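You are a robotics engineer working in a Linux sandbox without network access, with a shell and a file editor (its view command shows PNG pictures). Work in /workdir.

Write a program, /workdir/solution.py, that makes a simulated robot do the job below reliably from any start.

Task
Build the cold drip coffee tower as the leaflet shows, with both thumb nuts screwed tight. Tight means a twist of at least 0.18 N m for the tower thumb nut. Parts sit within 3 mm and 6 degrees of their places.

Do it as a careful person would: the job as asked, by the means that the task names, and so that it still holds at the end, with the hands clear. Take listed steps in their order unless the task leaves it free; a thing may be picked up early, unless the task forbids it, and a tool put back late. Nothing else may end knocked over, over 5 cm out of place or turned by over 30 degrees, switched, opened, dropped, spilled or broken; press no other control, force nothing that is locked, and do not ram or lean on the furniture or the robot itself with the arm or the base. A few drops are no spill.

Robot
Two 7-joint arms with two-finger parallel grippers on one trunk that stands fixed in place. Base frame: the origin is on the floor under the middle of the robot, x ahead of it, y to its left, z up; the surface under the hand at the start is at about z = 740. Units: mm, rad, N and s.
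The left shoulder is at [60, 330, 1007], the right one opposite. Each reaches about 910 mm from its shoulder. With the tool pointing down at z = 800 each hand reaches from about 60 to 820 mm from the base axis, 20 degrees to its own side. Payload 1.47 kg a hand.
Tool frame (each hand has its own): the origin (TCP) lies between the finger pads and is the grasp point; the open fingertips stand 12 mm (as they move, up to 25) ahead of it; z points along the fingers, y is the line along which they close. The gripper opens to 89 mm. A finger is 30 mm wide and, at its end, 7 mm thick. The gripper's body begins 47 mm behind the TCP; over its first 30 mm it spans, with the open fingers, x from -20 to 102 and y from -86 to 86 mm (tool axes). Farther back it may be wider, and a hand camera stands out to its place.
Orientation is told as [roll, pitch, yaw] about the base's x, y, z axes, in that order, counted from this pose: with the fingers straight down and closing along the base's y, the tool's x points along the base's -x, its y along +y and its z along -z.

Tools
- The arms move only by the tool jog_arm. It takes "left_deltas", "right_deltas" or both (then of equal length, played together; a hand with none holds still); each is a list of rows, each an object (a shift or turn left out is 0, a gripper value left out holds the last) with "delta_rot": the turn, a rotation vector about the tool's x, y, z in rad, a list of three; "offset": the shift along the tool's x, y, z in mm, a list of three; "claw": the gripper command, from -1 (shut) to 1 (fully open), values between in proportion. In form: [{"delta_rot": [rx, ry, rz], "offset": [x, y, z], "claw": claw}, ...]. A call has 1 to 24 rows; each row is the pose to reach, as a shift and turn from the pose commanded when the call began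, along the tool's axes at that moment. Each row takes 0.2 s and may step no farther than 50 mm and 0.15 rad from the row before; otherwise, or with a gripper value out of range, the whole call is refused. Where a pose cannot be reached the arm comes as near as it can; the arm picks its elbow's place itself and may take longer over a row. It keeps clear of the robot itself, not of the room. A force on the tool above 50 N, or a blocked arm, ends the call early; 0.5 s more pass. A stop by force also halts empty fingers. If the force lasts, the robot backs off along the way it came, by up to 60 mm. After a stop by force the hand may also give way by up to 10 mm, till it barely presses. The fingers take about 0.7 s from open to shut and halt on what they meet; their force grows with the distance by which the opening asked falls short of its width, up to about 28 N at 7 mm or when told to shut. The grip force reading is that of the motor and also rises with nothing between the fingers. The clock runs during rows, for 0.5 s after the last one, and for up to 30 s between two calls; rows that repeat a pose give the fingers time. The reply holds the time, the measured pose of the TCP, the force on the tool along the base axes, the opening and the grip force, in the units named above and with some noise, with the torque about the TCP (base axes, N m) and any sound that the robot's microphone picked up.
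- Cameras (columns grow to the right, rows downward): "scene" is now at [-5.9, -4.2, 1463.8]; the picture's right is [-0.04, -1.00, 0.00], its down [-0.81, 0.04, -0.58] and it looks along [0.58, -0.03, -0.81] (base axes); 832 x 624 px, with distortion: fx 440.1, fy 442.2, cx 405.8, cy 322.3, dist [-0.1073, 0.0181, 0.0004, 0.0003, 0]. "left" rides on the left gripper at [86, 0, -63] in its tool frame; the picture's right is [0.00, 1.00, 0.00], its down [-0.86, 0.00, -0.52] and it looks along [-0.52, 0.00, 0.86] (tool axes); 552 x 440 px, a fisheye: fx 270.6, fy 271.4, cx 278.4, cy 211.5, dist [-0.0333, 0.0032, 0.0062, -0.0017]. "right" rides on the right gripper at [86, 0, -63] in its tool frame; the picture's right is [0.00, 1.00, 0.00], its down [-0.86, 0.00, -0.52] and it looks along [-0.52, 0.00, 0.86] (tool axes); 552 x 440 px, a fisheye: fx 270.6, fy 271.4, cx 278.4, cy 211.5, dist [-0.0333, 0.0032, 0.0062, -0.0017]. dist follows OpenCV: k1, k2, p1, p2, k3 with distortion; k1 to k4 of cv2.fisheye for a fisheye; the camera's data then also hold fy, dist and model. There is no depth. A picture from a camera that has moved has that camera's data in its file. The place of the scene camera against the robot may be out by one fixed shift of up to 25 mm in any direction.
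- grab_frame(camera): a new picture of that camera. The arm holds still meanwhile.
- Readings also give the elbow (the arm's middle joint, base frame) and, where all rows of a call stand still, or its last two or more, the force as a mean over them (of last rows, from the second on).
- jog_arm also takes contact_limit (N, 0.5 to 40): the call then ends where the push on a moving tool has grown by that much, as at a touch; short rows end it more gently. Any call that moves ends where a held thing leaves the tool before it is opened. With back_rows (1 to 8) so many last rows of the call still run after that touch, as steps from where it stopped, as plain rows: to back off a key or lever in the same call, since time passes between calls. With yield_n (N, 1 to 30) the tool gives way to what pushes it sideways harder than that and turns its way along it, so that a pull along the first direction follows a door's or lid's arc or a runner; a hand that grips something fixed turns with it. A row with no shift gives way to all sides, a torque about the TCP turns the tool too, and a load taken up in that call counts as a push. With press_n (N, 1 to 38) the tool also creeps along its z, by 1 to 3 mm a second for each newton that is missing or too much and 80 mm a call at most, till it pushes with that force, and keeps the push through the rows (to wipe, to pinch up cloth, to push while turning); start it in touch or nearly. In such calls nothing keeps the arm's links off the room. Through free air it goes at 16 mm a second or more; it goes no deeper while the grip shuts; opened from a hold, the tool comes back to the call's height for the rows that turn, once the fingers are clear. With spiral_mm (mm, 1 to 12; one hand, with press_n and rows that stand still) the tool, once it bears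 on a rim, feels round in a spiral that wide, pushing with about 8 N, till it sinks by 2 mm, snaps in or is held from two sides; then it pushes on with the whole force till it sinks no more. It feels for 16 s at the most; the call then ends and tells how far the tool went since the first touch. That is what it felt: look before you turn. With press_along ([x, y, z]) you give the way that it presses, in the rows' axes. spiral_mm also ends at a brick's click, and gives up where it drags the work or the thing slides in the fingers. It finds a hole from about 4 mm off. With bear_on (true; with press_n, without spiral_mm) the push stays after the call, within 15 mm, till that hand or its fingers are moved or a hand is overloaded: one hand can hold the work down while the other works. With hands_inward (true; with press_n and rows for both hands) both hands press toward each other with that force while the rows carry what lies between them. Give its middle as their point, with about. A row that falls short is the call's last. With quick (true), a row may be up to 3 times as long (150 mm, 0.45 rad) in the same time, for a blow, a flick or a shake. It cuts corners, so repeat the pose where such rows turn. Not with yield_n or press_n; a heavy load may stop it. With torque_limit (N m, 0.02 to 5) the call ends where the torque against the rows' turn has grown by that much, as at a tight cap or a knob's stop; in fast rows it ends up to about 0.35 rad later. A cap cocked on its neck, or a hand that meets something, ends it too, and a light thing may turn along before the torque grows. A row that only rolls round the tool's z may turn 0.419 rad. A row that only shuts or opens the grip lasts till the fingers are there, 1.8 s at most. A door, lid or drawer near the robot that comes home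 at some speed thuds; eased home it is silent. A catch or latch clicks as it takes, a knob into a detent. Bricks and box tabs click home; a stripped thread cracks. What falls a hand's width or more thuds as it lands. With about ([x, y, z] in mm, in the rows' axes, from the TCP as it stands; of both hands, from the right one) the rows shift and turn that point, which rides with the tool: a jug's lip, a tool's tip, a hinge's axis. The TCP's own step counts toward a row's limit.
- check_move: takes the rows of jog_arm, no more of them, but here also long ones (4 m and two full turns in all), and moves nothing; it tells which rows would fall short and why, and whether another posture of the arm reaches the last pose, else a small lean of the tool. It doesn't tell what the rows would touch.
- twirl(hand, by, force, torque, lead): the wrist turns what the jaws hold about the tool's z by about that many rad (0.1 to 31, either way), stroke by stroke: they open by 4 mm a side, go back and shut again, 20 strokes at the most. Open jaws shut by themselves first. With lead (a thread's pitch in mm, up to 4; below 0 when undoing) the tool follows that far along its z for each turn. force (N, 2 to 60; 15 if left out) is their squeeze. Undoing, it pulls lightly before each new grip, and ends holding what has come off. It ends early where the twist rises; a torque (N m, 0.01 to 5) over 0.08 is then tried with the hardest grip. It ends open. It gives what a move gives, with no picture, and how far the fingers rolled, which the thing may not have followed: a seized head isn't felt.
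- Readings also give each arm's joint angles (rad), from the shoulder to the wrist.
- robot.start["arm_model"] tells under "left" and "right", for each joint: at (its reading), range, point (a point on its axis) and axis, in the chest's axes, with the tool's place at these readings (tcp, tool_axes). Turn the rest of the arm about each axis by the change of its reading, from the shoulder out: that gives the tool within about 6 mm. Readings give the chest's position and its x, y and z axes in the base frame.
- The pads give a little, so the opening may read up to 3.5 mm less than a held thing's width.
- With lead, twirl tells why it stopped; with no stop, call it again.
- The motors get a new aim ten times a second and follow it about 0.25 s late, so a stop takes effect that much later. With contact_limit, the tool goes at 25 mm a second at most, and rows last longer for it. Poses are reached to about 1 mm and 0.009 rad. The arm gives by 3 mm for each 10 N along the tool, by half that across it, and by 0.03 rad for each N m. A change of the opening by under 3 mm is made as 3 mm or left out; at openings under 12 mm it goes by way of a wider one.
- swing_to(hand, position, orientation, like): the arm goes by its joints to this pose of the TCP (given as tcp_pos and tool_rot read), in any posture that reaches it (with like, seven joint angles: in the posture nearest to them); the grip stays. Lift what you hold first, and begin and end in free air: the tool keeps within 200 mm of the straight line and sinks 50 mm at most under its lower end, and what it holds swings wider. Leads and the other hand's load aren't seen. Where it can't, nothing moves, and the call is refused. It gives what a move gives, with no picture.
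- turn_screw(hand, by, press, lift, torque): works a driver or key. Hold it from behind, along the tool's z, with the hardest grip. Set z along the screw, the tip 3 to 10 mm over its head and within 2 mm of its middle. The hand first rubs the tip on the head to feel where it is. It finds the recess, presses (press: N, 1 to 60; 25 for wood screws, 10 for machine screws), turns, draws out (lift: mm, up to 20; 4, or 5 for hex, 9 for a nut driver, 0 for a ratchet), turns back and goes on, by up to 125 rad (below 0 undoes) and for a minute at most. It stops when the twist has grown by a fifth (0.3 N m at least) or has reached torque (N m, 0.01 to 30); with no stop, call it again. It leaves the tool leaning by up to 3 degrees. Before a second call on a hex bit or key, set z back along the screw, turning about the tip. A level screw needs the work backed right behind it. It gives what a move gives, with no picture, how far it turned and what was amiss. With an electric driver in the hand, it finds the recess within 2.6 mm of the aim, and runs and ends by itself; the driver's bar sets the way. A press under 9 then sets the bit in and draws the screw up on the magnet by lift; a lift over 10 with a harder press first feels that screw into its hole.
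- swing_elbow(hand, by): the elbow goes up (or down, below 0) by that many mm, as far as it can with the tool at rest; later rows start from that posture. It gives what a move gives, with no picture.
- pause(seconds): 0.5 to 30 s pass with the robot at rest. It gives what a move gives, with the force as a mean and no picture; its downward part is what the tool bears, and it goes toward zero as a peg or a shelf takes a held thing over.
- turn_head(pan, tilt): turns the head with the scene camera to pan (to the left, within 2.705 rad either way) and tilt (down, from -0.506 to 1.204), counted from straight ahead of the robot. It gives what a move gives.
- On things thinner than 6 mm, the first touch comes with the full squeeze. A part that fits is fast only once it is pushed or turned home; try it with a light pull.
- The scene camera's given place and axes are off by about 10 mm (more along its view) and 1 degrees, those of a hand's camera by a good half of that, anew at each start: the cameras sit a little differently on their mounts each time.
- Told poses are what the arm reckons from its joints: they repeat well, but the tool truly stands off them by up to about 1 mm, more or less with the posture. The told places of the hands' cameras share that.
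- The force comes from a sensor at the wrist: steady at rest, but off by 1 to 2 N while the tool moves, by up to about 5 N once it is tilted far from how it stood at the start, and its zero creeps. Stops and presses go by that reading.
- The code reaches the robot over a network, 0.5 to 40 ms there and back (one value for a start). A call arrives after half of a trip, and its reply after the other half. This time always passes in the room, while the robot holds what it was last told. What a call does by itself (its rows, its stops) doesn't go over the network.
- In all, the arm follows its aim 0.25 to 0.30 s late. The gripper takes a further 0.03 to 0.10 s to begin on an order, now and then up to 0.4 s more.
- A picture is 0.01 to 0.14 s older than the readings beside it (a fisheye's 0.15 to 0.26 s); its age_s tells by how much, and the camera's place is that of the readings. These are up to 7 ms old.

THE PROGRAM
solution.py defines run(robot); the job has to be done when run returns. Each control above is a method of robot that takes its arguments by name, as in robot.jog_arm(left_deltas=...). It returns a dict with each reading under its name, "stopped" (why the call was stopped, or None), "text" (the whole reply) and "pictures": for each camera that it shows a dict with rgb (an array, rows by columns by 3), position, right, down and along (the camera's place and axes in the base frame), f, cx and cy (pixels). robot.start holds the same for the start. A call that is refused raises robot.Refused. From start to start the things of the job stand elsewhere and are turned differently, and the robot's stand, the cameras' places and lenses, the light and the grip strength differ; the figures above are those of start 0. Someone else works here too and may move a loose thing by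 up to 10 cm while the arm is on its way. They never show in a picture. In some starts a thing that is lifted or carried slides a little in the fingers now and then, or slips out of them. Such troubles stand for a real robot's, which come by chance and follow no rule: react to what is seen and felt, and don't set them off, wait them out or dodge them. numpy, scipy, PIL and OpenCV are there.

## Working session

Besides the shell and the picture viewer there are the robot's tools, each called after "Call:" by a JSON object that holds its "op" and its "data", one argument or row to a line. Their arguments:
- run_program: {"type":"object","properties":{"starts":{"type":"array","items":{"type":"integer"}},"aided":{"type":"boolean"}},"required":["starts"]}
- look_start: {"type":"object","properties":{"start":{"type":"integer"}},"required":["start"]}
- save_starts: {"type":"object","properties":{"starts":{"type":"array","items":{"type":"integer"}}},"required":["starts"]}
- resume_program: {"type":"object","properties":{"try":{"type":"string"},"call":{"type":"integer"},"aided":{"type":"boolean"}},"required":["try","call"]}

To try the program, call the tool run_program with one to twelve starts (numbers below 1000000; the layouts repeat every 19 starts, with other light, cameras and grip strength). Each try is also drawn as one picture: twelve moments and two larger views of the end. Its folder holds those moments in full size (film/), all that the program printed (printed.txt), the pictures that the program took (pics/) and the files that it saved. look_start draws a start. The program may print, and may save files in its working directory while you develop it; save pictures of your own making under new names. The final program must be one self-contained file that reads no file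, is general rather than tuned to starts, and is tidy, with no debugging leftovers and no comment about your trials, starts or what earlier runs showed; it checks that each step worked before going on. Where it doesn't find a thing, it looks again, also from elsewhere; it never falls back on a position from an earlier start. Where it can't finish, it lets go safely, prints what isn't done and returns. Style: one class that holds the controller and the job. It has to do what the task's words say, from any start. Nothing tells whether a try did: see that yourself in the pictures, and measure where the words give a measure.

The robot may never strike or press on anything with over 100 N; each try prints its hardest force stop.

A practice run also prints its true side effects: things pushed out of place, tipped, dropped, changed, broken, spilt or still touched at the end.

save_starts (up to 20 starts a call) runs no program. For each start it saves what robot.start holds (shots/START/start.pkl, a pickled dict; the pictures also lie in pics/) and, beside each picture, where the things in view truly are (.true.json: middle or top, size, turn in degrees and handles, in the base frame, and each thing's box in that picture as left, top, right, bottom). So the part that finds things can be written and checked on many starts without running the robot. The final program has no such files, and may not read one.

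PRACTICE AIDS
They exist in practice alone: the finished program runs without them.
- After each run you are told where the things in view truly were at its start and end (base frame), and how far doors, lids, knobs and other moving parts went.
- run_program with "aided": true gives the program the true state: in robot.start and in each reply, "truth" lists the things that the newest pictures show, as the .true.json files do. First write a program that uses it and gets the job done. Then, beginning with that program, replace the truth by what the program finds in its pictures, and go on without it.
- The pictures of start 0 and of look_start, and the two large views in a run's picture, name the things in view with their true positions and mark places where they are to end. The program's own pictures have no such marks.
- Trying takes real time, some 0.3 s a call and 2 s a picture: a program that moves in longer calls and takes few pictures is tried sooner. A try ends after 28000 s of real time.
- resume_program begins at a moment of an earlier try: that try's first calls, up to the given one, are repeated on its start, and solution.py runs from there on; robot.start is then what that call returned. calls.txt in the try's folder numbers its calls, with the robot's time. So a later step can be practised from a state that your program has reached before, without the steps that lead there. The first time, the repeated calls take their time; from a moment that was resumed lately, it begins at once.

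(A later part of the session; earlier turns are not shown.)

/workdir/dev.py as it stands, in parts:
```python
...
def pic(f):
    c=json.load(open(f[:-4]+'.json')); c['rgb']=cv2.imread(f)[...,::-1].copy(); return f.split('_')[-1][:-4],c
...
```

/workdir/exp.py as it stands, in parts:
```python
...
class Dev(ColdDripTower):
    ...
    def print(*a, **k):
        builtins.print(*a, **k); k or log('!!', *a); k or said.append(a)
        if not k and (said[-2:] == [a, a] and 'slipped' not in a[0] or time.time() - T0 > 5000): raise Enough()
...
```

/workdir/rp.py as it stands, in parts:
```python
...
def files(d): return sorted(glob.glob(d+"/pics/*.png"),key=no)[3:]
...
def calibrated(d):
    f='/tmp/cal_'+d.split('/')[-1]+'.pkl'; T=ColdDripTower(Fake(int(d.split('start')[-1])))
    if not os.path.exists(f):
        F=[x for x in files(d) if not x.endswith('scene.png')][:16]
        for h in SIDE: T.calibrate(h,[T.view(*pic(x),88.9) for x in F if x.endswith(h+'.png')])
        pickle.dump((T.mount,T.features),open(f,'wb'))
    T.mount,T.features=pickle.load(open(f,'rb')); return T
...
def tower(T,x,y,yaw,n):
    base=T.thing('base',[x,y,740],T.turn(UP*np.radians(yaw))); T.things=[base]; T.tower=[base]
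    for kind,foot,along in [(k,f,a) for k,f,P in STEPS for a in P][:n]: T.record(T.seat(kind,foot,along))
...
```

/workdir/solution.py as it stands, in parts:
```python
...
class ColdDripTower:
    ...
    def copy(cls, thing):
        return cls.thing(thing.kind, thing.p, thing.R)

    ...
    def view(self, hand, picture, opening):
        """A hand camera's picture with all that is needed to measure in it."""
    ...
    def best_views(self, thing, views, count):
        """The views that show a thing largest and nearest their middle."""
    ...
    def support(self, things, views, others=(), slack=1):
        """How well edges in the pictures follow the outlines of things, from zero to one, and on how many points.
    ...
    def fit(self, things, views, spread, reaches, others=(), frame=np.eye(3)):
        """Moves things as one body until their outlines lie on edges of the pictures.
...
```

View /workdir/pics/end_side.png

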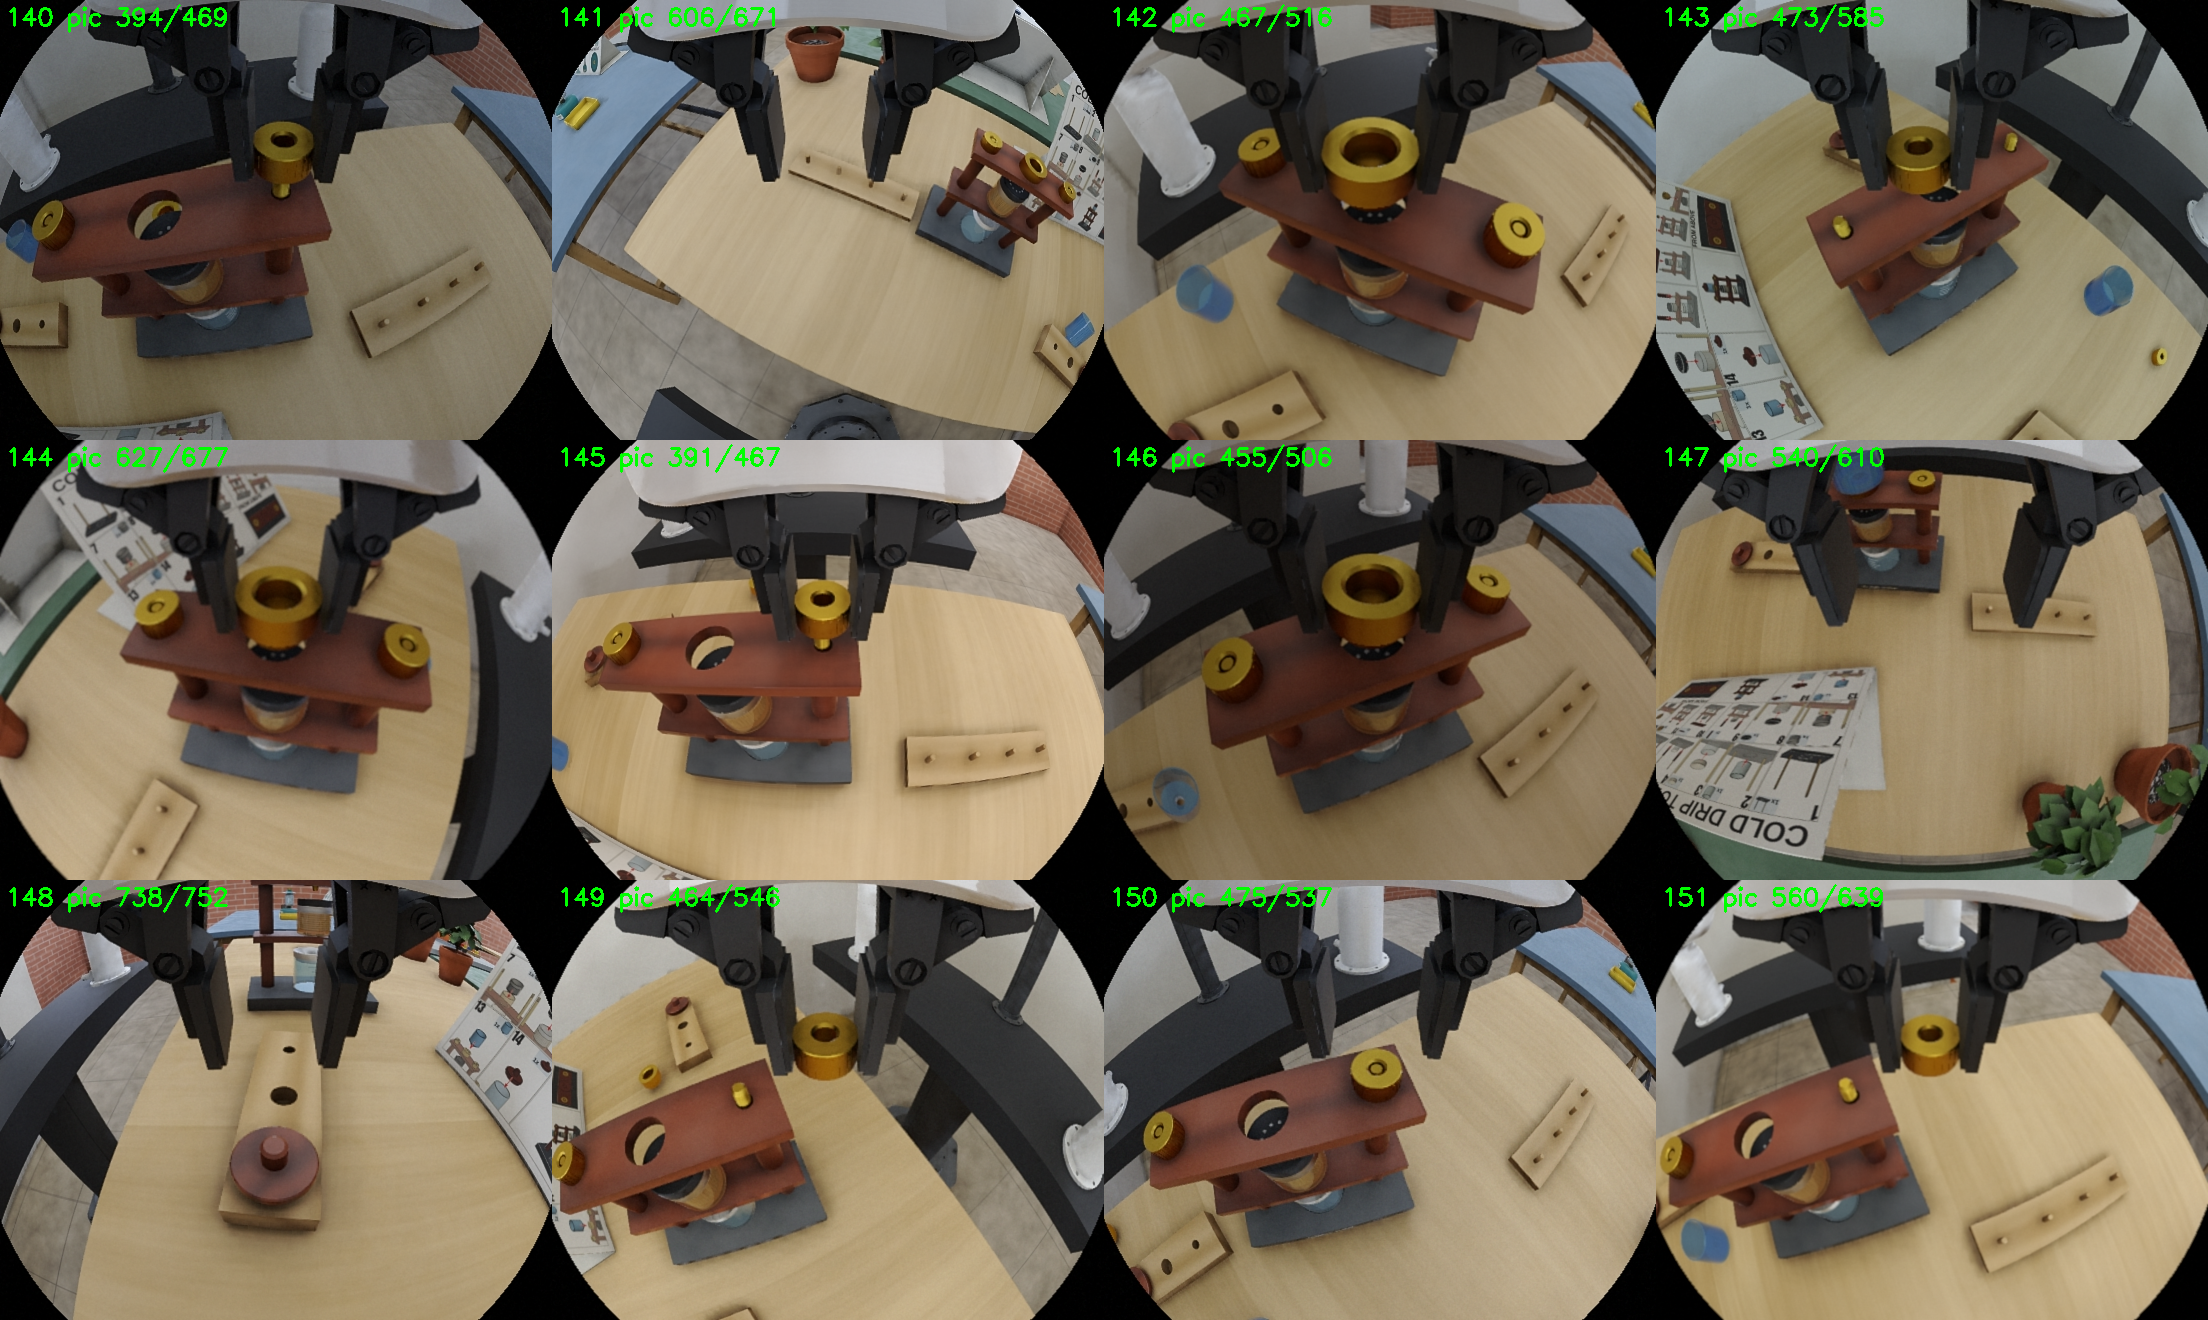

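View /workdir/pics/end_scene.png

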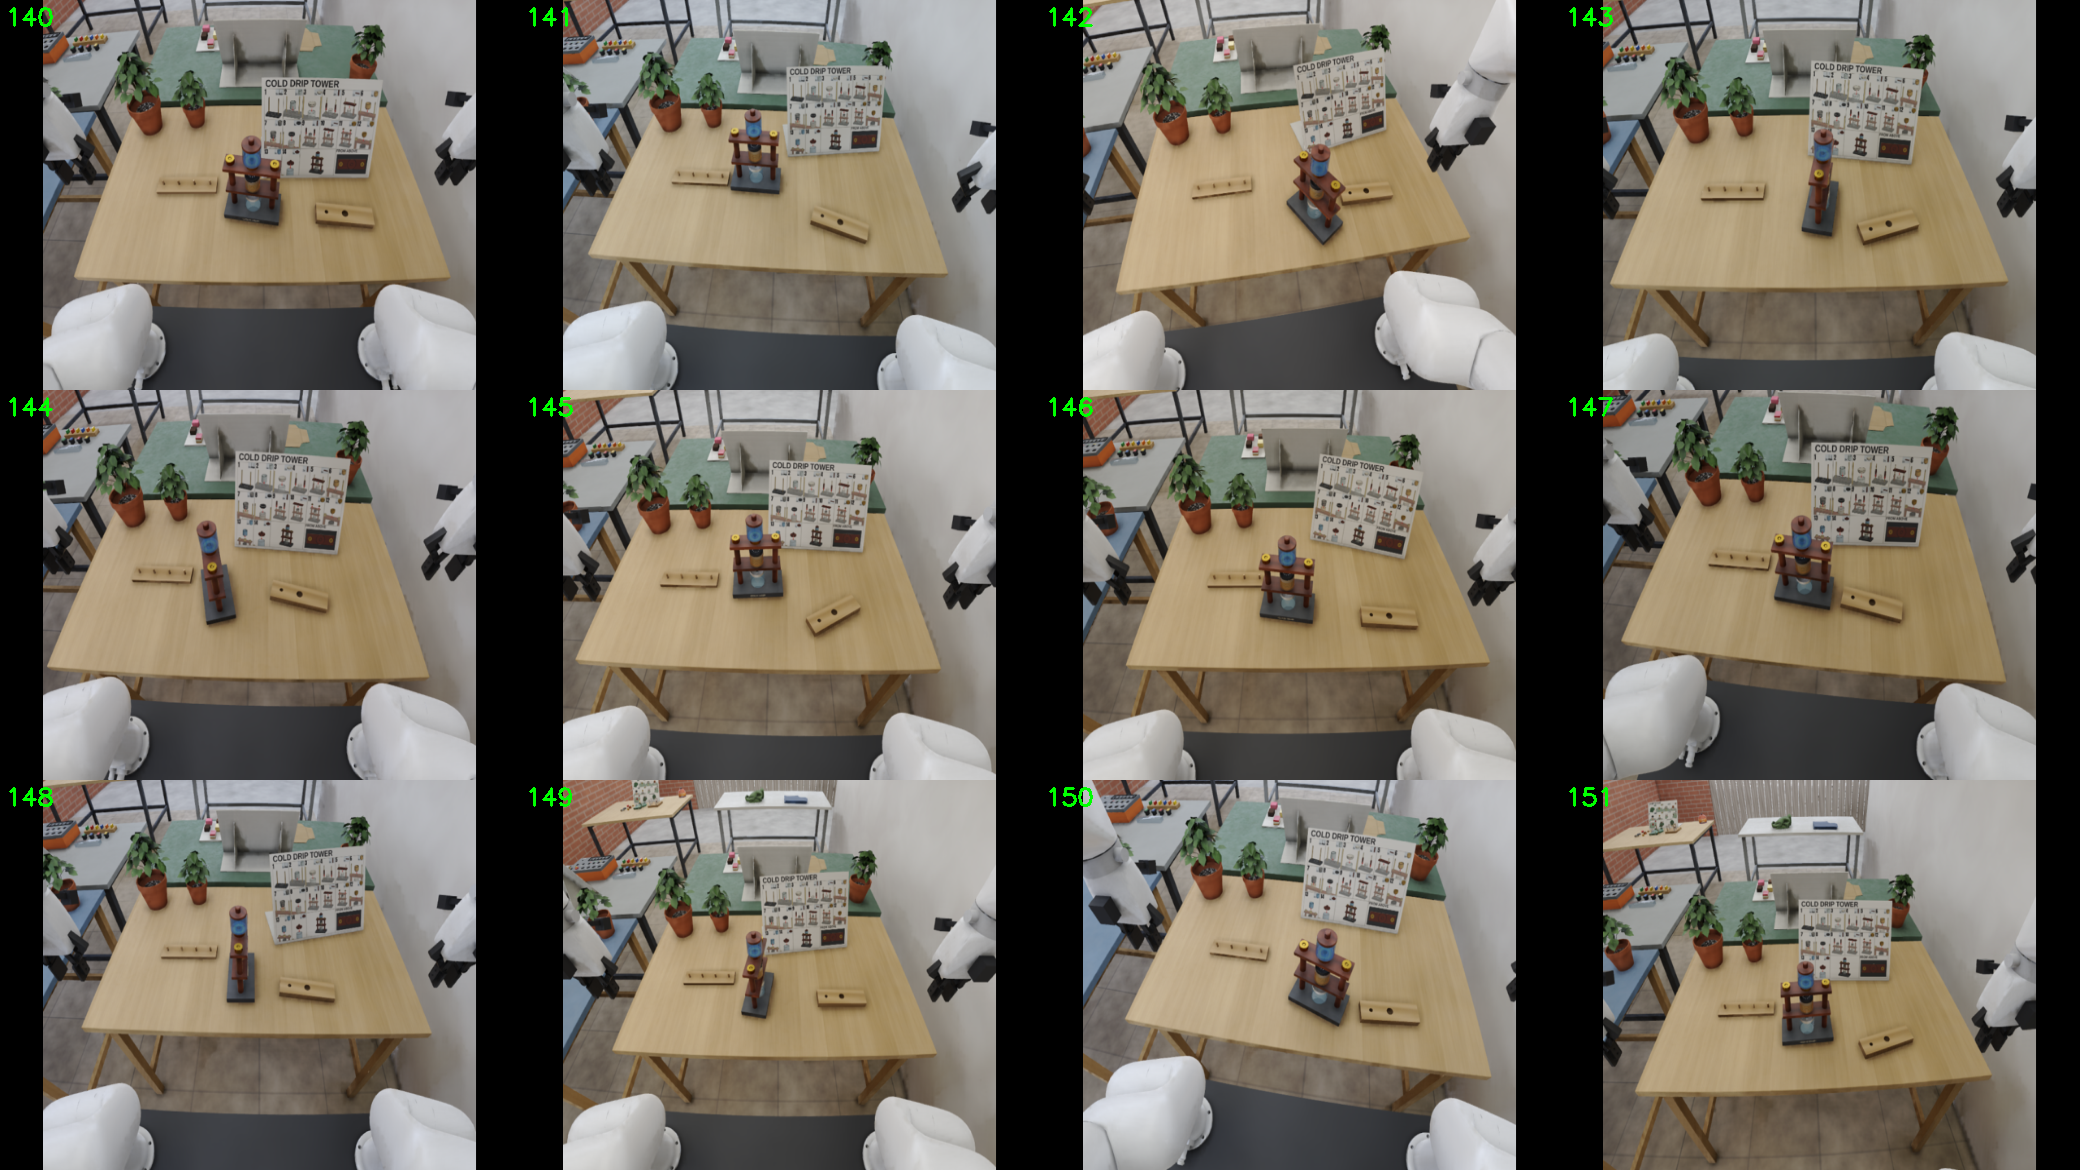

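```bash
cd /workdir && export OMP_NUM_THREADS=1 && cat > v28b.py <<'E'
from rp import *
B={140:(458,27,-98),141:(640,103,88),142:(440,-158,34),143:(580,-42,170),144:(482,121,14),145:(622,53,-86),146:(531,27,-98),147:(452,75,85),148:(577,57,-179),149:(563,62,-9),150:(446,2,70),151:(635,-18,-87)}
for s in list(B)[int(sys.argv[1])::2]:
    d=f'runs/028_start{s}'; T=calibrated(d); tower(T,*B[s],13)
    F=[f for f in files(d) if 'scene' not in f]
    V=[T.view(*pic(f),48.) for f in F[-12:]]
    V=[v for v in V if v.fingers.p[2]>920]
    out=[]
    for t in [t for t in T.tower if t.kind in ('nut','cup','basket','spreader') or t.kind=='post']:
        others=T.others(t); W=T.best_views(t,V,8); best=None
        for dz in (0,3.5,7):
            c=T.copy(t); c.p[2]+=dz; T.fit([c],W,[0.01,0.01,0.01,1.5,1.5,3],(4,3,2),others); c.score,n=T.support([c],W,others)
            if best is None or c.score>best.score: best=c
        out.append(f"{t.kind[:3]} dz{best.p[2]-t.p[2]:+.1f} xy{np.linalg.norm((best.p-t.p)[:2]):.1f} s{best.score:.2f}")
    print(s,' | '.join(out),flush=True)
E
(timeout 500 python v28b.py 0 > /tmp/a0.txt 2>&1 &) ; timeout 500 python v28b.py 1 > /tmp/a1.txt 2>&1; sleep 8; sort /tmp/a0.txt /tmp/a1.txt; grep -n "^import\|^from\|open(\|pickle\|truth\|TODO\|print(" solution.py; grep -n "#" solution.py | grep -v -- "-----" | cut -c1-160
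```

```text
140 pos dz+0.1 xy0.1 s0.78 | pos dz+0.1 xy0.2 s0.69 | cup dz+5.0 xy1.6 s0.46 | bas dz+7.1 xy1.1 s0.57 | spr dz-0.3 xy0.3 s0.39 | pos dz+2.9 xy0.2 s0.55 | pos dz-0.3 xy0.5 s0.35 | nut dz+2.0 xy0.9 s0.66 | nut dz-2.5 xy1.3 s0.46
141 pos dz+1.9 xy2.4 s0.73 | pos dz+0.0 xy0.0 s0.00 | cup dz+0.0 xy0.0 s0.00 | bas dz+0.0 xy0.0 s0.00 | spr dz+0.0 xy0.0 s0.00 | pos dz+1.5 xy1.8 s0.82 | pos dz+0.0 xy0.0 s0.00 | nut dz+4.8 xy0.4 s0.10 | nut dz+1.8 xy1.3 s0.64
142 pos dz+0.1 xy0.3 s0.71 | pos dz+0.1 xy0.1 s0.57 | cup dz+2.6 xy2.0 s0.51 | bas dz+8.2 xy1.0 s0.50 | spr dz-0.5 xy1.2 s0.40 | pos dz+0.7 xy1.7 s0.47 | pos dz+2.3 xy1.0 s0.36 | nut dz-1.3 xy1.3 s0.38 | nut dz-1.1 xy2.1 s0.44
143 pos dz+0.0 xy0.0 s0.00 | pos dz+0.0 xy0.0 s0.00 | cup dz+2.0 xy1.0 s0.62 | bas dz+6.7 xy0.7 s0.49 | spr dz+3.9 xy0.7 s0.57 | pos dz+0.6 xy1.1 s0.49 | pos dz+0.5 xy0.7 s0.58 | nut dz+0.0 xy1.4 s0.61 | nut dz+0.8 xy0.2 s0.39
144 pos dz-0.1 xy0.1 s0.46 | pos dz+1.9 xy1.3 s0.35 | cup dz+8.6 xy0.4 s0.37 | bas dz+4.5 xy0.7 s0.38 | spr dz-0.1 xy0.9 s0.36 | pos dz-1.3 xy1.0 s0.29 | pos dz-0.6 xy1.1 s0.43 | nut dz-1.4 xy1.4 s0.29 | nut dz-1.7 xy1.2 s0.55
145 pos dz+0.0 xy0.0 s0.00 | pos dz+0.0 xy0.0 s0.00 | cup dz+6.5 xy0.6 s0.37 | bas dz+6.4 xy1.2 s0.37 | spr dz-0.8 xy0.8 s0.36 | pos dz-1.0 xy0.7 s0.40 | pos dz+2.1 xy1.5 s0.32 | nut dz-0.4 xy1.7 s0.42 | nut dz-1.3 xy1.1 s0.53
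146 pos dz+7.5 xy0.5 s0.22 | pos dz-0.1 xy0.2 s0.33 | cup dz+4.2 xy0.9 s0.29 | bas dz+2.7 xy0.8 s0.36 | spr dz+7.6 xy0.8 s0.28 | pos dz-1.7 xy1.3 s0.33 | pos dz-0.6 xy0.9 s0.12 | nut dz-1.6 xy0.9 s0.35 | nut dz-1.7 xy1.1 s0.41
147 pos dz+0.5 xy0.9 s0.28 | pos dz+0.0 xy0.0 s0.00 | cup dz+7.1 xy1.3 s0.35 | bas dz+4.0 xy0.9 s0.43 | spr dz-2.1 xy0.1 s0.41 | pos dz-1.3 xy0.8 s0.35 | pos dz+1.0 xy1.3 s0.60 | nut dz-1.4 xy0.9 s0.58 | nut dz-0.8 xy1.0 s0.39
148 pos dz+6.7 xy0.3 s0.58 | pos dz+0.5 xy1.2 s0.42 | cup dz+7.0 xy1.0 s0.52 | bas dz+1.7 xy1.6 s0.56 | spr dz-3.9 xy0.4 s0.46 | pos dz+2.3 xy1.0 s0.31 | pos dz+3.1 xy2.3 s0.47 | nut dz-0.9 xy1.3 s0.43 | nut dz-0.5 xy1.3 s0.43
149 pos dz-0.5 xy0.6 s0.00 | pos dz-0.2 xy0.2 s0.31 | cup dz+1.8 xy1.8 s0.41 | bas dz+4.7 xy1.6 s0.43 | spr dz+4.5 xy0.6 s0.36 | pos dz-0.1 xy0.7 s0.51 | pos dz-0.7 xy1.0 s0.47 | nut dz-0.5 xy1.5 s0.50 | nut dz-0.1 xy1.1 s0.49
150 pos dz+0.0 xy0.0 s0.00 | pos dz+0.0 xy0.0 s0.00 | cup dz+0.5 xy1.1 s0.57 | bas dz+4.6 xy0.7 s0.64 | spr dz-2.8 xy0.5 s0.45 | pos dz+0.0 xy1.9 s0.31 | pos dz+2.9 xy1.8 s0.36 | nut dz+0.4 xy2.4 s0.54 | nut dz+0.7 xy0.9 s0.64
151 pos dz+3.6 xy0.2 s0.87 | pos dz+3.7 xy0.2 s0.71 | cup dz+2.3 xy0.7 s0.62 | bas dz+2.7 xy0.3 s0.49 | spr dz+4.0 xy0.2 s0.44 | pos dz-0.0 xy1.9 s0.72 | pos dz+0.6 xy0.5 s0.44 | nut dz+0.2 xy1.0 s0.42 | nut dz-1.0 xy0.8 s0.63
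7:import heapq
8:import itertools
10:import cv2
11:import numpy as np
12:from scipy import ndimage
13:from scipy.optimize import least_squares
14:from scipy.spatial.transform import Rotation
1912:                print(f"Setback: {trouble}")
1918:            print(f"The hands could not be parked: {trouble}")
1921:        print("Not done: " + ", ".join(left) if left else "The tower is built and both nuts are tight.")
66:# These look the same from both ends. The nut takes its thread from one end only, which is felt on the rod.
68:# Tilts in degrees at which a fallen part is let go, so that it comes to stand, or else to lie on its side.
72:# Colours as (log red/green, log green/blue, log green) less those of the table top.
73:# Each entry is a stretch from one such colour to another, and the spread around it.
88:# The least share of a thing that shows its colour, where that is not a quarter. Glass and slate can take on any.
90:# From log red, green and blue to brightness and two hues, weighted so that shading counts less than colour.
95:# The steps of the leaflet after the base: part, height of its foot above the table, and places along the base.
102:# Poses of the tool are x, y, z, yaw, tilt and roll. These are the left hand's, with z above the table.
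```

```bash
cd /workdir && cmp solution.py final_028.py && echo identical && python -m py_compile solution.py && echo compiles && wc -l solution.py && grep -nE "^class |^def |open\(|pickle|truth|imwrite|\.save\(" solution.py
```

```text
identical
compiles
1925 solution.py
28:def cylinder(radius, z0, z1, x=0.0):
33:def box(x0, x1, y0, y1, z0, z1):
37:def shape(colour, count, solids, holes=(), rests=(), band=None, plug=0.0):
114:class Trouble(Exception):
118:class ColdDripTower:
1924:def run(robot):
```

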